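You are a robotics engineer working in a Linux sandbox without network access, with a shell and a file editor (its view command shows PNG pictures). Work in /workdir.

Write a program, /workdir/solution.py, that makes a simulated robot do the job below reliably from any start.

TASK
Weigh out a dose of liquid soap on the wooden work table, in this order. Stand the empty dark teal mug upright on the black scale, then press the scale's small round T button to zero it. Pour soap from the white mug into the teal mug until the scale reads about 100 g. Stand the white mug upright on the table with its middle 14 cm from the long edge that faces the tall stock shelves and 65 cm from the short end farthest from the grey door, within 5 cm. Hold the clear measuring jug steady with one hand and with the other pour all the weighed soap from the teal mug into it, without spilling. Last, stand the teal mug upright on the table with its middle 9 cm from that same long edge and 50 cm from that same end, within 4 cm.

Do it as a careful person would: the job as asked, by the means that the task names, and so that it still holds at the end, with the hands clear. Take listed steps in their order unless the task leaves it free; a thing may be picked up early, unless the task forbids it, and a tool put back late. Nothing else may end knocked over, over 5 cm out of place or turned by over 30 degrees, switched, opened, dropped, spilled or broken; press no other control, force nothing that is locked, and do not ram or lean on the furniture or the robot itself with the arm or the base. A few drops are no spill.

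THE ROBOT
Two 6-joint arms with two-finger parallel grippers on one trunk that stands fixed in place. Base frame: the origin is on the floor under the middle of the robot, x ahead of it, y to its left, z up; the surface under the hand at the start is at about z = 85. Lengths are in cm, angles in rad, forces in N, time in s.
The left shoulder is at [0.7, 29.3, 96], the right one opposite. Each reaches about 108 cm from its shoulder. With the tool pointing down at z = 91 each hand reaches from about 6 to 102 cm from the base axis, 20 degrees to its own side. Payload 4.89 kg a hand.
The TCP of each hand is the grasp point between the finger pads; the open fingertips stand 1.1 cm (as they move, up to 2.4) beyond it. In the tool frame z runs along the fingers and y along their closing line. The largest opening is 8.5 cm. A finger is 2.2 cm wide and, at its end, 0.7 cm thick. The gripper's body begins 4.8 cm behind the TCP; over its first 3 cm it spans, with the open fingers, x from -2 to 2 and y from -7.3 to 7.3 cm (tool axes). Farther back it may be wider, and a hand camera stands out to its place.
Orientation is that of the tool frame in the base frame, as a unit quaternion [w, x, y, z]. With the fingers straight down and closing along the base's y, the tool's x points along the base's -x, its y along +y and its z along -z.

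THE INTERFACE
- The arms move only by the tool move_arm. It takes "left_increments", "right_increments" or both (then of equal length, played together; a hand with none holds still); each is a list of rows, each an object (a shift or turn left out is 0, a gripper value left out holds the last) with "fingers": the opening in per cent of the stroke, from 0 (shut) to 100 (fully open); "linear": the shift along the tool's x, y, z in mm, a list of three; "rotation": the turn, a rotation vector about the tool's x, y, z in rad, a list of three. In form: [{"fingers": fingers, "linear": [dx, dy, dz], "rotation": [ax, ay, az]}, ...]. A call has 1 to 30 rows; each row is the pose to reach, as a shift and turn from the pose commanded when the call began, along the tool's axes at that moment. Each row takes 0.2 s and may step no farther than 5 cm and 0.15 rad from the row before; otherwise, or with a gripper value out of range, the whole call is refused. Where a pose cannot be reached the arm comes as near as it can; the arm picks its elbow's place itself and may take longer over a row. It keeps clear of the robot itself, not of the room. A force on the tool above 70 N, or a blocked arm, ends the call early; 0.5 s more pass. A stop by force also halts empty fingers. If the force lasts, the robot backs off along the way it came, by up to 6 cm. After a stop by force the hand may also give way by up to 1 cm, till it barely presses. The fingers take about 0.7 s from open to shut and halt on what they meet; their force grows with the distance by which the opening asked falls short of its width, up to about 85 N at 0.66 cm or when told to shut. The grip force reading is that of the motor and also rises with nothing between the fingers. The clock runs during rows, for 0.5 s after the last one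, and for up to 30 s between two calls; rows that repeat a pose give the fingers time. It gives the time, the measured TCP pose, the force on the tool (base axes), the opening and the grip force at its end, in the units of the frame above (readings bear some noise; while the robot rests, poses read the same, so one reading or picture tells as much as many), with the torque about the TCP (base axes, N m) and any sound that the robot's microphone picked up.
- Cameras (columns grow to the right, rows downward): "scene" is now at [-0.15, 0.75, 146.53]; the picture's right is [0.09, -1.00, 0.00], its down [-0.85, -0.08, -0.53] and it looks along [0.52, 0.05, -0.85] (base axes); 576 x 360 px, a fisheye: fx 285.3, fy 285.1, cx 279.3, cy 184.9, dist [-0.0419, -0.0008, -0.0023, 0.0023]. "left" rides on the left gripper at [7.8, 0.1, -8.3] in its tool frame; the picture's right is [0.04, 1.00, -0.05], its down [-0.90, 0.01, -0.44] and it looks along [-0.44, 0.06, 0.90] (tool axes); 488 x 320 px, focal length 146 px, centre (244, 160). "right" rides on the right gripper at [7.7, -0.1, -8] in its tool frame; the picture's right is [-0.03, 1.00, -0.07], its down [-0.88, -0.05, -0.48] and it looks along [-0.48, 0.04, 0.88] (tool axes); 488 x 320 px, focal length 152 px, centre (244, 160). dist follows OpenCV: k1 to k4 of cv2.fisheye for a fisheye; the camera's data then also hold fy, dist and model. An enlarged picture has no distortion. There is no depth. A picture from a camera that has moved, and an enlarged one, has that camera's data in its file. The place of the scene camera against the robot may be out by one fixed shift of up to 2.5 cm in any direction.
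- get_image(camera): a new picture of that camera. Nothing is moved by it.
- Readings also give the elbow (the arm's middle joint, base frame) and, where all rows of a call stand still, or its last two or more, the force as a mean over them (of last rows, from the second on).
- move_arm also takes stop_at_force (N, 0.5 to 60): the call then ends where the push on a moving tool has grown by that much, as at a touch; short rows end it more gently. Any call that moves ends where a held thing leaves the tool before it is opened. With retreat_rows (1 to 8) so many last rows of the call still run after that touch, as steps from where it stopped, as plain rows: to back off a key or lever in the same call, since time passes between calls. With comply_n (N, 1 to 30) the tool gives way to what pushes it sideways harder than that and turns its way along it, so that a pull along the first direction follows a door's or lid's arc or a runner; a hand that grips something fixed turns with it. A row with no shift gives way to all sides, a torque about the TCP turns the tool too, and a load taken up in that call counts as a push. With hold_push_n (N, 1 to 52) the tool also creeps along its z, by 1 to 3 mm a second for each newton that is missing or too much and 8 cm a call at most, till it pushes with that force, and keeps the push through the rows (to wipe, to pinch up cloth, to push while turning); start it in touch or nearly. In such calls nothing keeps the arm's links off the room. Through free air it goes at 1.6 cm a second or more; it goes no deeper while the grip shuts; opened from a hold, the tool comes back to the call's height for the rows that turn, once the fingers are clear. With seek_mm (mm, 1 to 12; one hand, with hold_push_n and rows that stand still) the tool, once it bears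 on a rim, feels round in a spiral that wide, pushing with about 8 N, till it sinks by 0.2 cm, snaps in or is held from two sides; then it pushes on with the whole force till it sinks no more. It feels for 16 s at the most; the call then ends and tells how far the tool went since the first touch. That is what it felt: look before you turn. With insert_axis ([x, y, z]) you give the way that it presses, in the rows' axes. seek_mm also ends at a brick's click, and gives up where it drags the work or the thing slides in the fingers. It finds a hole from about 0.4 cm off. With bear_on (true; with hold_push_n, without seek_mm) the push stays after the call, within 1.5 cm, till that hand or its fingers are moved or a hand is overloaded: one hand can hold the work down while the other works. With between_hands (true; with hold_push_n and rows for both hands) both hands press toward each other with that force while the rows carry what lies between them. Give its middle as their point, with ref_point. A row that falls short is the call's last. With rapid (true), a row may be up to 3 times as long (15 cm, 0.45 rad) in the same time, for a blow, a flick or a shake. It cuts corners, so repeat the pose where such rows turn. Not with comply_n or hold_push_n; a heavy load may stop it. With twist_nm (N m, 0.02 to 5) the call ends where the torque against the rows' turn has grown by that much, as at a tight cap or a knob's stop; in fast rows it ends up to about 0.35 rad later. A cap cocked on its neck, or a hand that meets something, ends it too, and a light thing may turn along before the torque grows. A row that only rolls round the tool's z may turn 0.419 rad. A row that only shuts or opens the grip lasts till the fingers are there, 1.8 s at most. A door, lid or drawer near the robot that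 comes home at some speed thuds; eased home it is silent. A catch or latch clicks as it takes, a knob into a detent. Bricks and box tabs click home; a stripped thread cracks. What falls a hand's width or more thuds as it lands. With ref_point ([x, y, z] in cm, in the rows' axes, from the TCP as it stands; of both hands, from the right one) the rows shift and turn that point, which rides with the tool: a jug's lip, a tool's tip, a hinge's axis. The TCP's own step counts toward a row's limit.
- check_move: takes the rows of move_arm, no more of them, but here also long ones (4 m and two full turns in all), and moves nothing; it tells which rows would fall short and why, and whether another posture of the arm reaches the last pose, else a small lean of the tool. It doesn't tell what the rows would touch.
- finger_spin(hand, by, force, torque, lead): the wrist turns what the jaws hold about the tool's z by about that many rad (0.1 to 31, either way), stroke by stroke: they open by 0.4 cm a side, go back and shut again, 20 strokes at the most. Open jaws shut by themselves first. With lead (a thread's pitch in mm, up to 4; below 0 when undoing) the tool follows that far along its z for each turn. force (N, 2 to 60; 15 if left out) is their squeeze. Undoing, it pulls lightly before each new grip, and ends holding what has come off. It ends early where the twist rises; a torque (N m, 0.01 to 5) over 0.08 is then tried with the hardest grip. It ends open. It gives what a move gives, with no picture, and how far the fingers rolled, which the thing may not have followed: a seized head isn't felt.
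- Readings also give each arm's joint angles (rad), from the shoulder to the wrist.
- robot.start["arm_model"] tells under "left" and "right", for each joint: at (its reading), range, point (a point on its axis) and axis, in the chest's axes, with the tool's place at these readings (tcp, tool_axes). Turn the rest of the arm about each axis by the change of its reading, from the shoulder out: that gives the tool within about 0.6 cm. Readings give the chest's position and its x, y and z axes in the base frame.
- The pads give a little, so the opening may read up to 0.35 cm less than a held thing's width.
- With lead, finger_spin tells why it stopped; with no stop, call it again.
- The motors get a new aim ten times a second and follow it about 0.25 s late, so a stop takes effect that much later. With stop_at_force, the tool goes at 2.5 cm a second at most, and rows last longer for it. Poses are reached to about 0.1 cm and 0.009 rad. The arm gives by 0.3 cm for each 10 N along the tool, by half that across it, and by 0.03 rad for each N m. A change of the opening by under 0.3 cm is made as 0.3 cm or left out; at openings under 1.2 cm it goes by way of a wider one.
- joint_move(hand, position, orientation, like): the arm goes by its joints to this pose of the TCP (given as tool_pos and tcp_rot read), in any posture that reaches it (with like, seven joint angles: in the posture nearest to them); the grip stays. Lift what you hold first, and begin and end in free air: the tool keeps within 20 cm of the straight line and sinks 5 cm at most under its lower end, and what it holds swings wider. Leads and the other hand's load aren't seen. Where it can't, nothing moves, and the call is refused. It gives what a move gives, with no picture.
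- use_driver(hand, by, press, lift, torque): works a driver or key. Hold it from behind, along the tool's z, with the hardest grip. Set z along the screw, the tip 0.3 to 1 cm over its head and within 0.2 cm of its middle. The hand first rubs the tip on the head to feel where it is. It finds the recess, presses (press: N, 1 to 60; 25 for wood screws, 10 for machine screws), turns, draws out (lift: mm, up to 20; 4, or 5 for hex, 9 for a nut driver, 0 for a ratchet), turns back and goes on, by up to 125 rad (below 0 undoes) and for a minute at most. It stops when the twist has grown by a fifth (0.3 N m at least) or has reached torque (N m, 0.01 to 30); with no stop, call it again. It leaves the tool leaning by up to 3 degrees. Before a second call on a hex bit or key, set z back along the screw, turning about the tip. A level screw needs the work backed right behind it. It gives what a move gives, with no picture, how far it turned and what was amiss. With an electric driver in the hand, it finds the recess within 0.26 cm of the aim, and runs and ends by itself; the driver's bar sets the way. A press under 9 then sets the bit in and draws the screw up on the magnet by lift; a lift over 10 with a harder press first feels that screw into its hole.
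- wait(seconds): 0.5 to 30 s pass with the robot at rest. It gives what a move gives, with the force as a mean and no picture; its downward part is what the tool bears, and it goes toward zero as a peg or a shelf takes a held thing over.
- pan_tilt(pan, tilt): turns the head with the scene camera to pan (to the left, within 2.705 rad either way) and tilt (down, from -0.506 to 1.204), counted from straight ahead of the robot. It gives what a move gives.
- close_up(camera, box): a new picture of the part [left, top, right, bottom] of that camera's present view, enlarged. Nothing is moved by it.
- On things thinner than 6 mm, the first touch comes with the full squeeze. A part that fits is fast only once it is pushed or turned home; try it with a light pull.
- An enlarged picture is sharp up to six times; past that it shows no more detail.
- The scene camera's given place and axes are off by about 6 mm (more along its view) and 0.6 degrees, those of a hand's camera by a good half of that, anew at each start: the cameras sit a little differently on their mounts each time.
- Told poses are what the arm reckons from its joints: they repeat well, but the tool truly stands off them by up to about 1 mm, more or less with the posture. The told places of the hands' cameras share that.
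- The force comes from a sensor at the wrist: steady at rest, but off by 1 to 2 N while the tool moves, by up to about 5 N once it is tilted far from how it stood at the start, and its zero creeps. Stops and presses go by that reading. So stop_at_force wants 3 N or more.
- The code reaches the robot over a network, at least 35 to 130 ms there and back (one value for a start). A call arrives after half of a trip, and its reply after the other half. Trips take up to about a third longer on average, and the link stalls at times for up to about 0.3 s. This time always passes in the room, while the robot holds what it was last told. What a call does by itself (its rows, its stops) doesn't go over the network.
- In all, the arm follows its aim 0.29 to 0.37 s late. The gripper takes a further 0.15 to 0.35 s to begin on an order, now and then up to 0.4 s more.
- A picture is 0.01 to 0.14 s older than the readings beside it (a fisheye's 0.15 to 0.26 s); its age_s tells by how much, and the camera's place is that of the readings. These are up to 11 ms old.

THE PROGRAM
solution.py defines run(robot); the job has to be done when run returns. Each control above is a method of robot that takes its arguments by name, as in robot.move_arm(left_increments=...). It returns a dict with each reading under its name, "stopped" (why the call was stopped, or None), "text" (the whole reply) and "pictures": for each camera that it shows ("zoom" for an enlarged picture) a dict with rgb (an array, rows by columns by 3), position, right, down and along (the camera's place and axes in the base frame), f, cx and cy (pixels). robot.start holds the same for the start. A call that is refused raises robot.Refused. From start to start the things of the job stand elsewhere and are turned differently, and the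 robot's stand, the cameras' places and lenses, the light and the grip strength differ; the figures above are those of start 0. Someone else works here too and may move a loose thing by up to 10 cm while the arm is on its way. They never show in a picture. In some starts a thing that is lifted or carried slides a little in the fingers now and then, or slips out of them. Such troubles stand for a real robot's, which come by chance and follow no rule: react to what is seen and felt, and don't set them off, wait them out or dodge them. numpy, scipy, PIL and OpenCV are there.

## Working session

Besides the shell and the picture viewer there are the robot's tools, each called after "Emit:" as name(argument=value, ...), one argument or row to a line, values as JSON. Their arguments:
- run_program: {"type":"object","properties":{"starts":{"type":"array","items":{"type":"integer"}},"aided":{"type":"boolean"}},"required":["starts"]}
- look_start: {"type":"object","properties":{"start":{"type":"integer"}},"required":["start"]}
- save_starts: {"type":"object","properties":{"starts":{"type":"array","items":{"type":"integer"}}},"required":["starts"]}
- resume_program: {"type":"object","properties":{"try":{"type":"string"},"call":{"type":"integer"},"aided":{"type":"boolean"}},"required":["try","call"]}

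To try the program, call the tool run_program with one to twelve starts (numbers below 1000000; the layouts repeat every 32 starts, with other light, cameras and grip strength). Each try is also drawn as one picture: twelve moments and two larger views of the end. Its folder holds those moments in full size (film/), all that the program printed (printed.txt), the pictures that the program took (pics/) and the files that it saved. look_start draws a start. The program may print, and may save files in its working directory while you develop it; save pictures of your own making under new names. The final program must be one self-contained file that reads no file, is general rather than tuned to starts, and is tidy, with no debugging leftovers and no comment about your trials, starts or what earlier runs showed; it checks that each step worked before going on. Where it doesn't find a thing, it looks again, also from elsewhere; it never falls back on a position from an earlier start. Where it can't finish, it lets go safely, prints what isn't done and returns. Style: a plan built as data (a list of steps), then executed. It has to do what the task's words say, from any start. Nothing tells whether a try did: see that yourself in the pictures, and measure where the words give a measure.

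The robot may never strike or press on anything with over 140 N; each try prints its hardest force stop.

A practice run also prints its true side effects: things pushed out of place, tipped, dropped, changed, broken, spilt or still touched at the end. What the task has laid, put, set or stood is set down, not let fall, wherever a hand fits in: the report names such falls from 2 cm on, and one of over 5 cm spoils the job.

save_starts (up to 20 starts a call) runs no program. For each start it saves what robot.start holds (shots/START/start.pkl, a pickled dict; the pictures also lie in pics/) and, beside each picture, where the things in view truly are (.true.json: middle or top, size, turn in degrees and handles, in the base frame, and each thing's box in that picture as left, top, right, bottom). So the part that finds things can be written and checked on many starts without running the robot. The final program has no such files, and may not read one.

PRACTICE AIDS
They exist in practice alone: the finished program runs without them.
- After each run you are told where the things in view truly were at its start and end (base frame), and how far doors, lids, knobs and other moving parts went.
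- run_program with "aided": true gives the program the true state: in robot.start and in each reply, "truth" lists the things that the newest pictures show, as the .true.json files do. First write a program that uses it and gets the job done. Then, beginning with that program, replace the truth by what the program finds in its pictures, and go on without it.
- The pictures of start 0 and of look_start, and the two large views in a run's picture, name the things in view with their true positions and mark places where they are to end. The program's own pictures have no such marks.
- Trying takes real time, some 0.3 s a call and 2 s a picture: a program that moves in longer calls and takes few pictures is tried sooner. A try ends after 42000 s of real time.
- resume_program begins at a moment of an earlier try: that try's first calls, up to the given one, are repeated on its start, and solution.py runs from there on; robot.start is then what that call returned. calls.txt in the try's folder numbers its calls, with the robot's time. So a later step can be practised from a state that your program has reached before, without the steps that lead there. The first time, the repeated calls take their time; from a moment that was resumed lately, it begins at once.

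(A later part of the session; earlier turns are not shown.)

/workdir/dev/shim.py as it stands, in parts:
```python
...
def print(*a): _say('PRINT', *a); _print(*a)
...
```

Emit:
run_program(
  starts=[0,2,3,4,5,6,7,8,9,10],
  aided=true,
)

```text
start 0: the program ran to its end; ended at 385 s after 210 calls; force stops 0; side effects: none; picture: runs/009_start0/film.png
truly, at the start (base frame, cm): tooth mug middle [85.9, 6.0, 89.9], turned 46.0 degrees; table scale pan top [66.1, -1.6, 86.8], turned 173.0 degrees; tooth mug middle [100.9, -11.9, 89.9], turned -68.0 degrees; work table top [128.6, -4.7, 85.0], turned 176.0 degrees; measuring jug middle [44.5, 1.5, 92.2], turned -70.0 degrees
truly, at the end (base frame, cm): tooth mug middle [84.2, 3.8, 89.9], turned 75.0 degrees; table scale pan top [66.1, -1.6, 86.8], turned 173.0 degrees; table scale tare button middle [61.9, 9.4, 86.9], slid to -0.0 (shut 0.0, open 0.2); tooth mug middle [98.7, -2.4, 89.9], turned -54.0 degrees; work table top [128.6, -4.7, 85.0], turned 176.0 degrees; measuring jug middle [44.4, 1.5, 92.2], turned -72.0 degrees
truly, parts that move: water softener tap turns from 0 (shut) to 90 (open) degrees: 0 at the start, 0 to 0 on the way, 0 at the end; guest shampoo flip top turns from 0 (shut) to 150 (open) degrees: -0 at the start, -0 to -0 on the way, -0 at the end; table scale tare button slides from 0 (shut) to 2 (open) mm: -0 at the start, -0 to 0.9 on the way, -0 at the end; plasters drawer slides from 0 (shut) to 272 (open) mm: 0 at the start, 0 to 0 on the way, 0 at the end; cloths drawer slides from 0 (shut) to 272 (open) mm: 0 at the start, 0 to 0 on the way, 0 at the end
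The job is done.

start 2: the program ran to its end; ended at 409 s after 236 calls; force stops 0; side effects: none; picture: runs/009_start2/film.png
truly, at the start (base frame, cm): tooth mug middle [81.1, 21.0, 90.3], turned 131.0 degrees; table scale pan top [60.8, 11.5, 87.1], turned -177.0 degrees; tooth mug middle [87.2, -11.4, 90.3], turned -175.0 degrees; work table top [123.4, 18.6, 85.3], turned -174.0 degrees; measuring jug middle [41.2, 6.6, 92.6], turned 12.0 degrees; nail brush middle [43.1, -4.1, 87.0], turned -158.0 degrees; table scale middle [60.7, 13.3, 86.2], turned -177.0 degrees; bath thermometer middle [43.0, -19.2, 85.9], turned 165.0 degrees
truly, at the end (base frame, cm): tooth mug middle [78.4, 19.4, 90.3], turned 154.0 degrees; table scale pan top [60.8, 11.5, 87.1], turned -177.0 degrees; table scale tare button middle [54.8, 21.6, 87.3], slid to -0.0 (shut 0.0, open 0.2); tooth mug middle [93.8, 15.8, 90.3], turned -152.0 degrees; work table top [123.4, 18.6, 85.3], turned -174.0 degrees; measuring jug middle [41.2, 6.7, 92.6], turned 13.0 degrees
truly, parts that move: water softener tap turns from 0 (shut) to 90 (open) degrees: 0 at the start, 0 to 0 on the way, 0 at the end; table scale tare button slides from 0 (shut) to 2 (open) mm: -0 at the start, -0 to 1 on the way, -0 at the end; cloths drawer slides from 0 (shut) to 272 (open) mm: 0 at the start, 0 to 0 on the way, 0 at the end; plasters drawer slides from 0 (shut) to 272 (open) mm: 0 at the start, 0 to 0 on the way, 0 at the end; guest shampoo flip top turns from 0 (shut) to 150 (open) degrees: -0 at the start, -0 to -0 on the way, -0 at the end
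The job is done.

start 3: the program ran to its end; ended at 385 s after 212 calls; force stops 0; side effects: none; picture: runs/009_start3/film.png
truly, at the start (base frame, cm): tooth mug middle [79.3, -6.5, 89.2], turned -156.0 degrees; table scale pan top [61.7, 0.5, 86.1], turned 176.0 degrees; tooth mug middle [91.8, -15.3, 89.2], turned -9.0 degrees; work table top [123.0, 0.8, 84.3], turned 179.0 degrees; measuring jug middle [41.3, 0.6, 91.5], turned -4.0 degrees
truly, at the end (base frame, cm): tooth mug middle [78.7, 7.1, 89.2], turned -141.0 degrees; table scale pan top [61.7, 0.5, 86.1], turned 176.0 degrees; table scale tare button middle [57.1, 11.3, 86.2], slid to -0.0 (shut 0.0, open 0.2); tooth mug middle [93.6, 1.9, 89.2], turned 0.0 degrees; work table top [123.0, 0.8, 84.3], turned 179.0 degrees; measuring jug middle [41.4, 0.7, 91.5], turned -2.0 degrees; water softener tap middle [76.1, -42.4, 107.8], turned to 0.0 degrees (shut 0.0, open 90.0); bath thermometer middle [34.4, -28.9, 84.9], turned -157.0 degrees
truly, parts that move: water softener tap turns from 0 (shut) to 90 (open) degrees: 0 at the start, 0 to 0 on the way, 0 at the end; table scale tare button slides from 0 (shut) to 2 (open) mm: -0 at the start, -0 to 2 on the way, -0 at the end; guest shampoo flip top turns from 0 (shut) to 150 (open) degrees: -0 at the start, -0 to -0 on the way, -0 at the end; cloths drawer slides from 0 (shut) to 272 (open) mm: 0 at the start, 0 to 0 on the way, 0 at the end; plasters drawer slides from 0 (shut) to 272 (open) mm: 0 at the start, 0 to 0 on the way, 0 at the end
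The job is done.

start 4: the program ran to its end; ended at 495 s after 242 calls; force stops 0; side effects: none; picture: runs/009_start4/film.png
truly, at the start (base frame, cm): tooth mug middle [85.5, 10.1, 90.1], turned -151.0 degrees; table scale pan top [57.4, -1.5, 87.0], turned 173.0 degrees; table scale tare button middle [53.2, 9.4, 87.1], slid to -0.0 (shut 0.0, open 0.2); tooth mug middle [94.3, -23.4, 90.1], turned -13.0 degrees; work table top [120.8, -1.4, 85.2], turned 179.0 degrees; measuring jug middle [38.3, 2.8, 92.4], turned 147.0 degrees; nail brush middle [34.7, -17.2, 86.8], turned -137.0 degrees; blue cleaning cloth middle [53.1, -19.7, 85.3], its own corners [[61.1, -12.5, 85.3], [46.4, -11.8, 85.3], [45.3, -26.4, 85.3], [60.0, -27.2, 85.3]], 100% lying open; water softener tap middle [74.6, -33.2, 108.7], turned to 0.0 degrees (shut 0.0, open 90.0); guest shampoo flip top middle [68.5, -23.1, 92.8], turned to -0.0 degrees (shut 0.0, open 150.0); table scale middle [57.7, 0.2, 86.1], turned 173.0 degrees; guest shampoo bottle middle [68.5, -23.2, 88.8], turned -179.0 degrees; bath thermometer middle [33.9, -32.9, 85.8], turned -156.0 degrees; face cream lid middle [75.4, -17.9, 89.7], turned 179.0 degrees
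truly, at the end (base frame, cm): tooth mug middle [75.8, 4.3, 90.1], turned 28.0 degrees; table scale pan top [57.4, -1.5, 87.0], turned 173.0 degrees; table scale tare button middle [53.2, 9.4, 87.1], slid to -0.0 (shut 0.0, open 0.2); tooth mug middle [90.7, -1.0, 90.1], turned 21.0 degrees; work table top [120.8, -1.4, 85.2], turned 179.0 degrees; measuring jug middle [38.3, 2.7, 92.4], turned 148.0 degrees; water softener tap middle [74.6, -33.2, 108.7], turned to 0.0 degrees (shut 0.0, open 90.0); bath thermometer middle [33.9, -32.9, 85.8], turned -156.0 degrees
truly, parts that move: table scale tare button slides from 0 (shut) to 2 (open) mm: -0 at the start, -0 to 0.4 on the way, -0 at the end; water softener tap turns from 0 (shut) to 90 (open) degrees: 0 at the start, 0 to 0 on the way, 0 at the end; guest shampoo flip top turns from 0 (shut) to 150 (open) degrees: -0 at the start, -0 to -0 on the way, -0 at the end; soap press lever turns from 100 (shut) to 0 (open) degrees: 100 at the start, 100 to 100 on the way, 100 at the end; cloths drawer slides from 0 (shut) to 272 (open) mm: 0 at the start, 0 to 0 on the way, 0 at the end; plasters drawer slides from 0 (shut) to 272 (open) mm: 0 at the start, 0 to 0 on the way, 0 at the end; battery tester test button slides from 0 (shut) to 3 (open) mm: -0 at the start, -0 to -0 on the way, -0 at the end
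Trouble while trying to hold the jug and pour the soap into it: the measuring jug does not stay in its place.
The job is done.

start 5: the program ran to its end; ended at 389 s after 216 calls; force stops 0; side effects: none; picture: runs/009_start5/film.png
truly, at the start (base frame, cm): tooth mug middle [92.3, 16.5, 90.5], turned 87.0 degrees; table scale pan top [68.6, 10.1, 87.4], turned -172.0 degrees; tooth mug middle [97.4, -4.5, 90.5], turned 82.0 degrees; work table top [129.2, 15.9, 85.6], turned -176.0 degrees; measuring jug middle [47.2, 10.6, 92.9], turned 102.0 degrees; nail brush middle [48.3, -4.8, 87.2], turned 179.0 degrees; bath thermometer middle [50.5, -22.9, 86.2], turned 178.0 degrees; blue cleaning cloth middle [63.4, -8.3, 85.7], its own corners [[70.7, -0.5, 85.7], [56.0, -1.1, 85.7], [56.2, -15.8, 85.7], [71.0, -15.2, 85.7]], 100% lying open; guest shampoo flip top middle [79.6, -10.4, 94.1], turned to -0.0 degrees (shut 0.0, open 150.0); water softener tap middle [84.9, -29.3, 109.1], turned to 0.0 degrees (shut 0.0, open 90.0)
truly, at the end (base frame, cm): tooth mug middle [84.0, 17.9, 90.5], turned 34.0 degrees; table scale pan top [68.6, 10.1, 87.4], turned -172.0 degrees; table scale tare button middle [61.7, 19.6, 87.5], slid to -0.0 (shut 0.0, open 0.2); tooth mug middle [99.1, 13.8, 90.5], turned 89.0 degrees; work table top [129.2, 15.9, 85.6], turned -176.0 degrees; measuring jug middle [47.1, 10.6, 92.9], turned 102.0 degrees
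truly, parts that move: guest shampoo flip top turns from 0 (shut) to 150 (open) degrees: -0 at the start, -0 to -0 on the way, -0 at the end; water softener tap turns from 0 (shut) to 90 (open) degrees: 0 at the start, 0 to 0 on the way, 0 at the end; table scale tare button slides from 0 (shut) to 2 (open) mm: -0 at the start, -0 to 1.5 on the way, -0 at the end; cloths drawer slides from 0 (shut) to 272 (open) mm: 0 at the start, 0 to 0 on the way, 0 at the end; plasters drawer slides from 0 (shut) to 272 (open) mm: 0 at the start, 0 to 0 on the way, 0 at the end
The job is done.

start 6: the program ran to its end; ended at 388 s after 213 calls; force stops 0; side effects: none; picture: runs/009_start6/film.png
truly, at the start (base frame, cm): tooth mug middle [87.5, 10.3, 90.2], turned 148.0 degrees; table scale pan top [66.2, 2.8, 87.1], turned 179.0 degrees; tooth mug middle [89.2, -7.5, 90.2], turned -19.0 degrees; work table top [127.2, -2.5, 85.3], turned 175.0 degrees; measuring jug middle [43.1, 11.3, 92.5], turned -75.0 degrees; nail brush middle [41.2, -7.0, 86.9], turned -149.0 degrees; blue cleaning cloth middle [58.5, -16.4, 85.4], its own corners [[67.0, -9.8, 85.4], [52.4, -8.1, 85.4], [50.3, -22.6, 85.4], [64.9, -24.3, 85.4]], 100% lying open; guest shampoo flip top middle [73.4, -21.8, 93.6], turned to -0.0 degrees (shut 0.0, open 150.0); bath thermometer middle [41.2, -29.5, 85.9], turned 167.0 degrees; table scale middle [66.2, 4.6, 86.2], turned 179.0 degrees; guest shampoo bottle middle [73.4, -21.9, 89.2], turned 178.0 degrees
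truly, at the end (base frame, cm): tooth mug middle [82.8, 6.4, 90.2], turned -179.0 degrees; table scale pan top [66.2, 2.8, 87.1], turned 179.0 degrees; table scale tare button middle [60.8, 13.2, 87.2], slid to -0.0 (shut 0.0, open 0.2); tooth mug middle [97.5, 0.0, 90.2], turned 20.0 degrees; work table top [127.2, -2.5, 85.3], turned 175.0 degrees; measuring jug middle [43.1, 11.3, 92.5], turned -75.0 degrees; bath thermometer middle [41.2, -29.5, 85.9], turned 167.0 degrees; water softener tap middle [81.7, -33.2, 108.8], turned to 0.0 degrees (shut 0.0, open 90.0)
truly, parts that move: guest shampoo flip top turns from 0 (shut) to 150 (open) degrees: -0 at the start, -0 to -0 on the way, -0 at the end; water softener tap turns from 0 (shut) to 90 (open) degrees: 0 at the start, 0 to 0 on the way, 0 at the end; table scale tare button slides from 0 (shut) to 2 (open) mm: -0 at the start, -0 to -0 on the way, -0 at the end; cloths drawer slides from 0 (shut) to 272 (open) mm: 0 at the start, 0 to 0 on the way, 0 at the end; plasters drawer slides from 0 (shut) to 272 (open) mm: 0 at the start, 0 to 0 on the way, 0 at the end
The job is done.

start 7: the program ran to its end; ended at 383 s after 213 calls; force stops 0; side effects: none; picture: runs/009_start7/film.png
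truly, at the start (base frame, cm): tooth mug middle [89.8, 22.0, 90.2], turned 75.0 degrees; table scale pan top [64.6, 10.5, 87.0], turned -179.0 degrees; tooth mug middle [100.8, 1.9, 90.2], turned -169.0 degrees; work table top [127.8, 13.7, 85.2], turned -178.0 degrees; measuring jug middle [41.8, 15.0, 92.5], turned -84.0 degrees; nail brush middle [39.8, -0.3, 86.8], turned 178.0 degrees; bath thermometer middle [43.4, -24.0, 85.8], turned -169.0 degrees; blue cleaning cloth middle [61.2, -8.3, 85.3], its own corners [[68.9, -0.7, 85.3], [54.1, -0.8, 85.3], [53.8, -15.5, 85.3], [68.6, -15.5, 85.3]], 100% lying open
truly, at the end (base frame, cm): tooth mug middle [82.7, 17.5, 90.2], turned 107.0 degrees; table scale pan top [64.6, 10.5, 87.0], turned -179.0 degrees; tooth mug middle [97.6, 13.0, 90.2], turned 174.0 degrees; work table top [127.8, 13.7, 85.2], turned -178.0 degrees; measuring jug middle [41.9, 15.0, 92.5], turned -83.0 degrees; bath thermometer middle [43.4, -24.0, 85.8], turned -169.0 degrees
truly, parts that move: water softener tap turns from 0 (shut) to 90 (open) degrees: 0 at the start, 0 to 0 on the way, 0 at the end; table scale tare button slides from 0 (shut) to 2 (open) mm: -0 at the start, -0 to 0.9 on the way, -0 at the end; cloths drawer slides from 0 (shut) to 272 (open) mm: 0 at the start, 0 to 0 on the way, 0 at the end; plasters drawer slides from 0 (shut) to 272 (open) mm: 0 at the start, 0 to 0 on the way, 0 at the end; guest shampoo flip top turns from 0 (shut) to 150 (open) degrees: -0 at the start, -0 to -0 on the way, -0 at the end
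The job is done.

start 8: the program ran to its end; ended at 608 s after 320 calls; force stops 0; side effects: none; picture: runs/009_start8/film.png
truly, at the start (base frame, cm): tooth mug middle [85.5, -5.3, 90.5], turned 68.0 degrees; table scale pan top [67.9, -1.9, 87.4], turned 169.0 degrees; tooth mug middle [97.5, -29.5, 90.5], turned 82.0 degrees; work table top [129.1, -7.1, 85.6], turned 175.0 degrees; measuring jug middle [45.1, 7.5, 92.8], turned 76.0 degrees; nail brush middle [43.7, -10.2, 87.4], turned -176.0 degrees
truly, at the end (base frame, cm): tooth mug middle [67.3, -3.0, 92.3], turned -165.0 degrees; table scale pan top [67.9, -1.9, 87.4], turned 169.0 degrees; table scale tare button middle [64.4, 9.4, 87.5], slid to -0.0 (shut 0.0, open 0.2); tooth mug middle [99.4, -4.5, 90.5], turned 123.0 degrees; work table top [129.1, -7.1, 85.6], turned 175.0 degrees; measuring jug middle [45.1, 7.5, 92.8], turned 76.0 degrees; water softener tap middle [80.5, -42.5, 109.1], turned to 0.0 degrees (shut 0.0, open 90.0); bath thermometer middle [43.4, -27.1, 86.2], turned 179.0 degrees
truly, parts that move: water softener tap turns from 0 (shut) to 90 (open) degrees: 0 at the start, 0 to 0 on the way, 0 at the end; table scale tare button slides from 0 (shut) to 2 (open) mm: -0 at the start, -0 to 1.8 on the way, -0 at the end; guest shampoo flip top turns from 0 (shut) to 150 (open) degrees: -0 at the start, -0 to -0 on the way, -0 at the end; plasters drawer slides from 0 (shut) to 272 (open) mm: 0 at the start, 0 to 0 on the way, 0 at the end; cloths drawer slides from 0 (shut) to 272 (open) mm: 0 at the start, 0 to 0 on the way, 0 at the end
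Trouble while trying to hold the jug and pour the soap into it: the measuring jug does not stay in its place.
Trouble while trying to hold the jug and pour the soap into it: the measuring jug does not stay in its place.
Trouble while trying to hold the jug and pour the soap into it: the measuring jug does not stay in its place.
Trouble while trying to hold the jug and pour the soap into it: the measuring jug does not stay in its place.
Not done: hold the jug and pour the soap into it; stand the teal mug at its place; make sure that the white mug is still at its place; make sure that the teal mug is still at its place; bring the hands clear.

start 9: the program ran to its end; ended at 359 s after 204 calls; force stops 0; side effects: none; picture: runs/009_start9/film.png
truly, at the start (base frame, cm): tooth mug middle [83.9, 7.6, 89.5], turned -107.0 degrees; table scale pan top [63.9, 7.4, 86.4], turned -176.0 degrees; table scale tare button middle [57.6, 17.4, 86.5], slid to -0.0 (shut 0.0, open 0.2); tooth mug middle [95.3, -7.3, 89.5], turned 149.0 degrees; work table top [126.7, 9.6, 84.6], turned -179.0 degrees; measuring jug middle [43.1, 9.8, 91.8], turned -14.0 degrees; nail brush middle [46.0, -8.2, 86.4], turned 130.0 degrees; bath thermometer middle [39.8, -16.8, 85.2], turned -167.0 degrees; blue cleaning cloth middle [60.0, -11.8, 84.7], its own corners [[67.7, -4.3, 84.7], [52.9, -4.2, 84.7], [52.5, -19.0, 84.7], [67.2, -19.0, 84.7]], 100% lying open; water softener tap middle [81.2, -25.7, 108.1], turned to 0.0 degrees (shut 0.0, open 90.0); guest shampoo flip top middle [76.0, -14.3, 92.4], turned to -0.0 degrees (shut 0.0, open 150.0); guest shampoo bottle middle [76.0, -14.4, 88.3], turned -180.0 degrees; table scale middle [63.7, 9.2, 85.5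], turned -176.0 degrees
truly, at the end (base frame, cm): tooth mug middle [81.6, 13.4, 89.5], turned -143.0 degrees; table scale pan top [63.9, 7.4, 86.4], turned -176.0 degrees; table scale tare button middle [57.6, 17.4, 86.5], slid to -0.0 (shut 0.0, open 0.2); tooth mug middle [96.6, 9.1, 89.5], turned 149.0 degrees; work table top [126.7, 9.6, 84.6], turned -179.0 degrees; measuring jug middle [43.1, 9.8, 91.8], turned -15.0 degrees
truly, parts that move: table scale tare button slides from 0 (shut) to 2 (open) mm: -0 at the start, -0 to 0.9 on the way, -0 at the end; water softener tap turns from 0 (shut) to 90 (open) degrees: 0 at the start, 0 to 0 on the way, 0 at the end; guest shampoo flip top turns from 0 (shut) to 150 (open) degrees: -0 at the start, -0 to -0 on the way, -0 at the end; cloths drawer slides from 0 (shut) to 272 (open) mm: 0 at the start, 0 to 0 on the way, 0 at the end; plasters drawer slides from 0 (shut) to 272 (open) mm: 0 at the start, 0 to 0 on the way, 0 at the end
The job is done.

start 10: the program ran to its end; ended at 853 s after 404 calls; force stops 0; side effects: none; picture: runs/009_start10/film.png
truly, at the start (base frame, cm): tooth mug middle [86.3, 7.1, 90.7], turned 29.0 degrees; table scale pan top [64.8, -1.7, 87.6], turned 179.0 degrees; tooth mug middle [92.0, -24.0, 90.7], turned -66.0 degrees; work table top [125.9, -4.0, 85.8], turned 178.0 degrees; measuring jug middle [40.0, -0.9, 93.1], turned 178.0 degrees; nail brush middle [36.9, -11.3, 87.6], turned 162.0 degrees
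truly, at the end (base frame, cm): tooth mug middle [83.0, 5.0, 90.7], turned -80.0 degrees; table scale pan top [64.8, -1.7, 87.6], turned 179.0 degrees; table scale tare button middle [59.5, 8.8, 87.7], slid to -0.0 (shut 0.0, open 0.2); tooth mug middle [96.3, -2.5, 90.7], turned -21.0 degrees; work table top [125.9, -4.0, 85.8], turned 178.0 degrees; measuring jug middle [40.0, -0.9, 93.1], turned 178.0 degrees; bath thermometer middle [43.9, -27.4, 86.4], turned -176.0 degrees; water softener tap middle [81.0, -39.9, 109.3], turned to 0.0 degrees (shut 0.0, open 90.0)
truly, parts that move: water softener tap turns from 0 (shut) to 90 (open) degrees: 0 at the start, 0 to 0 on the way, 0 at the end; guest shampoo flip top turns from 0 (shut) to 150 (open) degrees: -0 at the start, -0 to -0 on the way, -0 at the end; table scale tare button slides from 0 (shut) to 2 (open) mm: -0 at the start, -0 to 1.3 on the way, -0 at the end; cloths drawer slides from 0 (shut) to 272 (open) mm: 0 at the start, 0 to 0 on the way, 0 at the end; plasters drawer slides from 0 (shut) to 272 (open) mm: 0 at the start, 0 to 0 on the way, 0 at the end
Trouble while trying to hold the jug and pour the soap into it: the measuring jug is not to be seen.
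Trouble while trying to hold the jug and pour the soap into it: the measuring jug does not stay in its place.
Trouble while trying to hold the jug and pour the soap into it: the measuring jug does not stay in its place.
Trouble while trying to hold the jug and pour the soap into it: the measuring jug is not to be seen.
Not done: hold the jug and pour the soap into it; stand the teal mug at its place; make sure that the white mug is still at its place; make sure that the teal mug is still at its place; bring the hands clear.
```

```bash
cd /workdir; cat > dev/summ.py <<'E'
import sys,glob,re
for d in sorted(glob.glob(f'/workdir/runs/{sys.argv[1]}*'),key=lambda s:int(s.split('start')[1])):
    L=open(d+'/log.txt').read().split('\n'); print('==',d.split('/')[-1],[l for l in L if 'STEP' in l][-1].split('real')[1])
    R=[re.search(r'read (-?\d+) q (\S+) tilt ?(.*)',l).groups() for l in L if ' read ' in l and 'PRINT' not in l]
    print('  dose',' '.join(f"{g}@{t.replace(' nod ','n')}" for g,q,t in R if g!='0'),'minq',min([q for g,q,t in R] or ['']),[l.split()[-1] for l in L if 'level' in l])
    for l in L:
        m=re.search(r'held d \[(.*?)\] (\S+) q (\S+)',l); f=re.search(r'find (\w+) .* q (\S+) err \[(.*?)\]',l)
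        bad=' miss ' in l or('STOP' in l and('touch' not in l or('{}' not in l and 'click' not in l))) or 'PRINT Tr' in l
        if m: bad=max(abs(float(x)) for x in m[1].split())>.6 or abs(float(m[2]))>4 or float(m[3])<.42
        if f: e=[abs(float(x)) for x in f[3].split()]; bad=max(e[:3])>.9 or e[3]>6 or float(f[2])<{'jug':.27,'scale':.36,'teal':.38,'white':.38}[f[1]]
        if bad and (len(sys.argv)<3 or not re.search(sys.argv[2],l)): print('  ',re.sub(' +',' ',l)[:170])
E
python dev/summ.py 009 | cut -c1-260 | awk '/^==/{n=0} n++<16'
```

```text
== 009_start0  3462 cpu 35
  dose 19@54.5 19@58.0 49@61.5 52@65.0 86@68.4 90@69.4n4 94@70.2n3 96@71.0n2 98@71.8n1 98@0.0 minq 0.95 ['0.6']
    58 94.3 p31 miss [-0.13 0.19 0.1 ] [ 0.35 0.09 -0.08] 
    67 111.6 p37 miss [-0.15 0.12 0.17] [-0.03 -0.01 -0.19] 
    77 131.6 p41 miss [-0.04 -0.16 -0.05] [-0.48 -0.37 0.2 ] 
    81 131.6 p45 find teal 3 [66.18 -1.78 96.64] q 0.34 err [ 0.08 -0.08 0.04 0. ]
    82 136.6 p45 miss [-0.04 -0.17 -0.06] [-0.2 -0.05 0.23] 
    85 138.5 p47 miss [-0.06 -0.17 -0.03] [-0.4 0.25 0.18] 
    93 146.6 p51 miss [-0.05 -0.16 0.03] [-0.27 0.14 0.18] 
    97 150.6 p53 miss [-0.11 -0.14 -0.01] [-0.16 -0.14 0.31] 
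   105 158.7 p57 miss [-0.08 -0.17 -0.02] [-0.04 -0.21 0.27] 
   117 170.8 p63 miss [-0.08 -0.14 0.02] [-0.27 0.06 0.24] 
   121 174.8 p65 miss [-0.11 -0.17 0.03] [-0.21 -0.16 0.35] 
   125 178.8 p67 miss [-0.09 -0.14 0.06] [0.03 0.13 0.31] 
   129 184.0 p69 miss [-0.07 -0.15 0.01] [-0.18 0.09 0.23] 
   137 193.4 p73 miss [-0.13 -0.09 0.04] [-0.21 0. 0.32] 
== 009_start2  3580 cpu 40
  dose 9@54.5 9@58.0 38@61.5 40@65.0 74@68.5 78@70.4n8 91@71.9n7 95@72.7n3 96@73.5n1 97@74.3n1 98@75.1n1 98@0.0 minq 0.93 ['0.6']
    57 87.7 p31 miss [ 0.02 -0.02 0.16] [-0.14 -0.01 -0.11] 
    58 91.1 p31 miss [ 0. -0.11 0.15] [-0.07 -0.06 -0.29] 
    66 102.5 p37 miss [-0.2 -0.13 0.2 ] [-0.13 -0.36 -0.36] 
    76 121.7 p41 miss [-0.18 0.07 0.08] [-0.06 0.02 0.05] 
   158 216.7 p82 miss [ 0.16 0.02 -0.01] [-0.12 0.51 -0.14] 
   163 229.8 p83 miss [0.23 0.09 0.04] [ 0.03 -0.34 0.12] 
   185 269.4 p93 miss [ 0.32 0.06 -0. ] [ 0.09 -0.25 0.14] 
   190 279.9 p97 miss [ 0.22 0.25 -0.08] [-0.28 0.25 0.3 ] 
   234 408.6 p111 miss [ 0.23 -0.09 -0.08] [-0.11 -0.06 -0.17] 
== 009_start3  3500 cpu 35
  dose 15@54.5 15@58.0 48@61.5 51@65.0 84@68.5 88@69.6n5 93@70.5n4 96@71.3n2 97@72.1n1 99@72.9n1 99@0.0 minq 0.92 ['0.5']
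    31 46.7 p19 held d [ 0.35 0.04 -0.64] 0.0 q 0.73 err [-0.03 -0.11 0.08 0. ]
    45 76.2 p24 miss [ 0.2 -0.02 -0.02] [ 0.21 -0.12 -0.03] 
    58 96.9 p31 miss [ 0. 0.18 -0.02] [0.14 0.01 0.05] 
    66 108.6 p37 miss [0.1 0.16 0.02] [-0.12 -0.07 0.2 ] 
    72 116.6 p40 miss [ 0.05 0.17 -0.01] [-0.1 -0.21 0.21] 
    80 127.5 p45 find teal 3 [61.9 1.54 96.61] q 0.37 err [0. 0.44 0.71 0. ]
   147 204.6 p78 miss [0.14 0.02 0.04] [ 0.13 -0.37 0.13] 
   159 234.3 p81 miss [-0.22 -0.04 0.04] [ 0.31 0.51 -0.03] 
   164 243.5 p85 miss [-0.08 0.26 0.21] [-0.21 0.21 -0.26] 
   169 248.9 p88 held d [ 0.29 -0.06 -0.64] 0.0 q 0.73 err [-0.04 -0.05 0.08 0. ]
   178 274.2 p91 find jug 2 [39.85 1.24 99.51] q 0.25 err [-0.11 0.55 0.76 -0.2 ]
   210 384.4 p99 miss [-0.2 0.05 -0.01] [0.13 0.28 0.11] 
== 009_start4  3423 cpu 46
  dose 4@47.5 4@51.0 34@54.5 36@58.0 70@61.5 73@63.6n10 73@65.6n9 97@67.5n9 98@68.3n1 99@0.0 minq 0.93 ['0.7']
    45 76.2 p24 miss [-0.13 -0.21 0.05] [-0.2 0.19 0.1 ] 
    58 96.5 p31 miss [0.21 0.01 0.06] [ 0.12 -0.01 0.38] 
    67 112.6 p37 miss [-0.3 0.18 0.2 ] [-0.33 0.16 -0.22] 
    78 134.8 p41 miss [ 0. 0.17 -0.07] [ 0.22 -0.02 -0.1 ] 
    82 134.8 p45 find teal 3 [57.62 -2. 96.83] q 0.27 err [ 0.02 -0.2 0.03 0. ]
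    82 134.8 p45 find teal 1 [57.41 -1.99 96.83] q 0.3 err [-0.19 -0.19 0.03 0. ]
    83 140.1 p45 miss [-0.06 0.21 0. ] [0.28 0.16 0.08] 
   143 217.0 p74 held d [0.04 0.03 0.06] 4.39 q 0.6 err [-0.1 0.01 0.23 5. ]
   150 239.7 p75 miss [ 0.19 -0.14 -0.02] [ 0.07 -0.2 0.22] 
   159 254.0 p81 miss [0.02 0.17 0. ] [ 0. 0.08 -0. ] 
   168 274.0 p85 find jug 2 [39.36 1.8 99.73] q 0.24 err [-0.07 -0.27 0.08 12.84]
   170 284.9 p85 miss [-0.05 0.15 0.08] [-0.18 0.05 -0.1 ] 
   178 308.9 p89 find jug 2 [39.38 1.81 99.73] q 0.25 err [-0.05 -0.25 0.08 12.92]
   178 308.9 p89 PRINT Trouble while trying to hold the jug and pour the soap into it: the measuring jug does not stay in its place.
== 009_start5  3529 cpu 34
  dose 12@54.5 12@58.0 45@61.5 47@65.0 81@68.5 84@69.9n6 92@71.0n5 95@71.8n2 96@72.6n1 97@73.4n1 99@74.2n1 99@0.0 minq 0.91 ['0.4']
    45 75.8 p24 miss [0.02 0.29 0.03] [0.26 0.19 0.33] 
    50 81.3 p28 miss [-0.19 -0.02 -0.04] [-0.04 -0.2 -0.15] 
    55 87.0 p31 miss [-0.25 0.07 -0.04] [-0. -0.21 -0.31] 
    68 110.4 p38 miss [0.1 0.14 0.03] [-0.24 -0.1 0.19] 
    70 113.5 p39 miss [0.09 0.14 0.03] [-0.24 -0.1 0.19] 
    72 115.6 p40 miss [ 0.13 0.14 -0. ] [-0.24 -0.1 0.19] 
    74 120.4 p40 miss [0.07 0.14 0.01] [-0.24 -0.1 0.19] 
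   156 226.1 p81 miss [-0. 0.14 0.08] [-0.32 -0.09 0.1 ] 
   163 242.1 p83 miss [ 0.21 0.04 -0.04] [ 0.09 -0.52 0.08] 
   168 251.6 p87 miss [-0.07 0.31 -0.01] [-0.22 -0.15 0.17] 
   180 277.4 p91 miss [-0.18 -0.01 -0.01] [-0.04 -0.53 -0.2 ] 
   183 283.1 p93 miss [-0.22 -0.01 -0. ] [ 0.09 -0.48 -0.32] 
   206 364.1 p99 miss [ 0.06 0.14 -0. ] [ 0.38 -0.17 0.25] 
== 009_start6  3451 cpu 35
  dose 6@54.5 6@58.0 38@61.5 60@65.0 60@67.9 87@70.7 90@71.6n4 94@72.4n3 97@73.2n2 98@74.0n1 98@0.0 minq 0.94 ['0.5']
    66 109.4 p37 miss [-0.19 0.07 0.3 ] [-0.19 -0.36 -0.21] 
   159 238.6 p81 miss [ 0.27 -0.13 -0.14] [ 0.23 -0.32 0.03] 
   164 247.9 p85 miss [0.19 0.15 0.18] [-0.15 0.21 0.31] 
   176 274.8 p89 miss [ 0.15 -0.11 -0.04] [0.27 0.21 0.28] 
   178 274.8 p91 find jug 2 [42.84 12.72 99.84] q 0.24 err [ 0.09 0.12 0.09 -1.57]
   179 280.7 p91 miss [ 0.21 -0.17 -0.04] [0.34 0.2 0.42] 
   191 313.3 p95 miss [-0.15 -0.03 0.05] [-0.17 0.23 -0.17] 
   194 339.9 p96 miss [-0.05 -0.04 -0.17] [-0. 0.32 -0.18] 
   197 348.0 p96 miss [ 0.01 -0.08 -0.13] [ 0.08 0.28 -0.15] 
   202 362.9 p97 miss [0.01 0.14 0.07] [ 0.19 0.19 -0.22] 
   211 387.4 p99 miss [-0.17 0.02 0. ] [0.17 0.14 0.13] 
== 009_start7  3584 cpu 34
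  dose 12@51.0 12@54.5 45@58.0 48@61.5 81@65.0 83@66.4n6 92@67.6n5 95@68.4n2 96@69.2n1 97@70.0n1 99@70.8n1 100@0.0 minq 0.92 ['0.5']
    45 75.7 p24 miss [-0.06 -0.19 0.03] [-0.16 0.04 0.11] 
    58 95.3 p31 miss [-0.16 0.03 0.05] [ 0.18 -0.14 0.07] 
    84 132.8 p47 miss [0.03 0.05 0.14] [0.01 0.14 0.23] 
    88 137.0 p49 miss [0.03 0.04 0.16] [ 0.14 -0.01 0.25] 
   149 210.3 p78 miss [-0.12 -0. 0.11] [ 0.03 -0.12 0.21] 
   150 212.5 p78 miss [-0.08 0.01 0.14] [ 0.03 -0.12 0.21] 
   176 269.9 p89 miss [ 0.14 -0.05 0.08] [ 0.06 0.04 -0.25] 
   179 275.6 p91 miss [ 0.21 -0.06 -0.03] [ 0.14 0.03 -0.11] 
   202 358.4 p97 miss [ 0.18 -0.04 0.01] [ 0.02 -0.03 -0.23] 
== 009_start8  2914 cpu 75
  dose 3@51.0 3@54.5 31@58.0 33@61.5 68@65.0 72@67.3n10 90@69.3n9 93@70.1n3 96@70.9n2 97@71.7n1 99@72.5n1 99@0.0 minq 0.93 []
    13 25.1 p4 find white 4 [ 96.9 -29.7 95.88] q 0.37 err [-0.6 -0.2 0.48 0. ]
    45 72.7 p24 miss [-0.13 -0.05 0.14] [-0.16 0.21 0.01] 
    67 108.2 p37 miss [ 0.11 -0.12 -0.03] [ 0.39 -0.34 0.18] 
    69 110.9 p38 miss [ 0.13 -0.17 -0.02] [ 0.39 -0.34 0.18] 
    78 129.9 p41 miss [-0.11 -0.21 0.04] [-0.37 -0.13 -0.01] 
    82 129.9 p45 find teal 3 [67.66 -2.05 97.68] q 0.32 err [-0.04 -0.05 0.48 0. ]
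   156 222.1 p80 miss [ 0.15 -0.01 -0.06] [ 0.03 0.13 -0.18] 
   162 242.4 p81 miss [-0.05 -0.19 0.12] [-0.1 0.18 -0.17] 
   171 256.2 p87 miss [-0.15 0.1 -0.03] [ 0.18 -0.2 0.05] 
   175 262.8 p88 miss [-0.1 0.11 -0.05] [ 0.09 -0.25 0.02] 
   180 272.4 p91 find jug 2 [ 44.65 6.14 100.58] q 0.2 err [-0.12 -0.05 0.53 0.66]
   180 272.4 p91 find jug 1 [ 50.65 3.52 100.58] q 0.34 err [ 5.87 -2.67 0.53 -32.67]
   181 277.8 p91 miss [ 0.11 -0.12 0.07] [ 0.12 -0.34 -0.12] 
   182 283.1 p91 miss [-0.19 0. -0.01] [-0.06 -0.13 0.15] 
== 009_start9  3561 cpu 34
  dose 5@47.5 5@51.0 35@54.5 54@58.0 54@61.3 86@64.6 90@65.6n4 94@66.4n3 97@67.2n2 98@68.0n1 98@0.0 minq 0.94 ['0.7']
    58 91.3 p31 miss [-0.1 0.15 0.05] [ 0.23 -0.04 0.09] 
    96 138.9 p53 miss [0.05 0.01 0.14] [-0.12 -0.02 -0. ] 
   100 142.8 p55 miss [0.05 0.09 0.14] [0.08 0.15 0.03] 
   151 213.7 p77 miss [ 0.08 -0.16 -0.15] [ 0.09 -0.25 0.14] 
   156 222.2 p81 miss [0.12 0.02 0.21] [ 0.05 0.4 -0.08] 
   168 250.9 p85 miss [-0.2 -0.08 0. ] [-0.05 -0.14 -0.19] 
   202 358.7 p95 miss [-0.14 0.07 0.07] [0.38 0.21 0.47] 
== 009_start10  3303 cpu 103
  dose 7@51.0 7@54.5 37@58.0 39@61.5 73@65.0 76@66.9n9 92@68.6n8 94@69.4n2 97@70.2n2 98@71.0n1 98@0.0 minq 0.93 []
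    58 92.7 p31 miss [-0.07 0.06 0.12] [ 0.08 0.08 -0.07] 
    67 108.5 p37 miss [0.02 0.12 0.24] [-0.21 0.3 -0.14] 
   110 163.7 p59 miss [ 0.02 0.14 -0.07] [0.31 0.16 0.25] 
   114 167.7 p61 miss [-0. 0.14 -0.09] [0.32 0.35 0.24] 
   130 187.2 p69 miss [-0.04 0.12 -0.12] [ 0.17 -0.07 -0.06] 
   134 191.8 p71 miss [-0.05 0.13 -0.06] [ 0.33 0.06 -0.1 ] 
   160 252.0 p79 miss [ 0.18 -0.12 -0.03] [ 0.07 -0.2 0.22] 
   165 261.1 p83 miss [-0. 0.04 0.14] [0.12 0.09 0.06] 
   178 285.0 p89 find jug 2 [ 42.01 -0.66 100.68] q 0.18 err [0.66 0.28 0.33 2.48]
   178 285.0 p89 find jug 1 [ 33.09 -4.01 100.68] q 0.16 err [-8.25 -3.06 0.33 84.59]
   178 285.0 p89 find jug 1 [ 40.94 -0.92 100.68] q 0.27 err [-0.41 0.03 0.33 13.37]
   190 325.1 p93 find jug 2 [ 41.92 -0.62 100.68] q 0.17 err [0.57 0.33 0.33 2.65]
   190 325.1 p93 find jug 1 [ 32.93 -6. 100.68] q 0.16 err [-8.42 -5.05 0.33 83.12]
   190 325.1 p93 find jug 1 [ 42.15 -0.72 100.68] q 0.24 err [ 0.8 0.22 0.33 -28.5 ]
```

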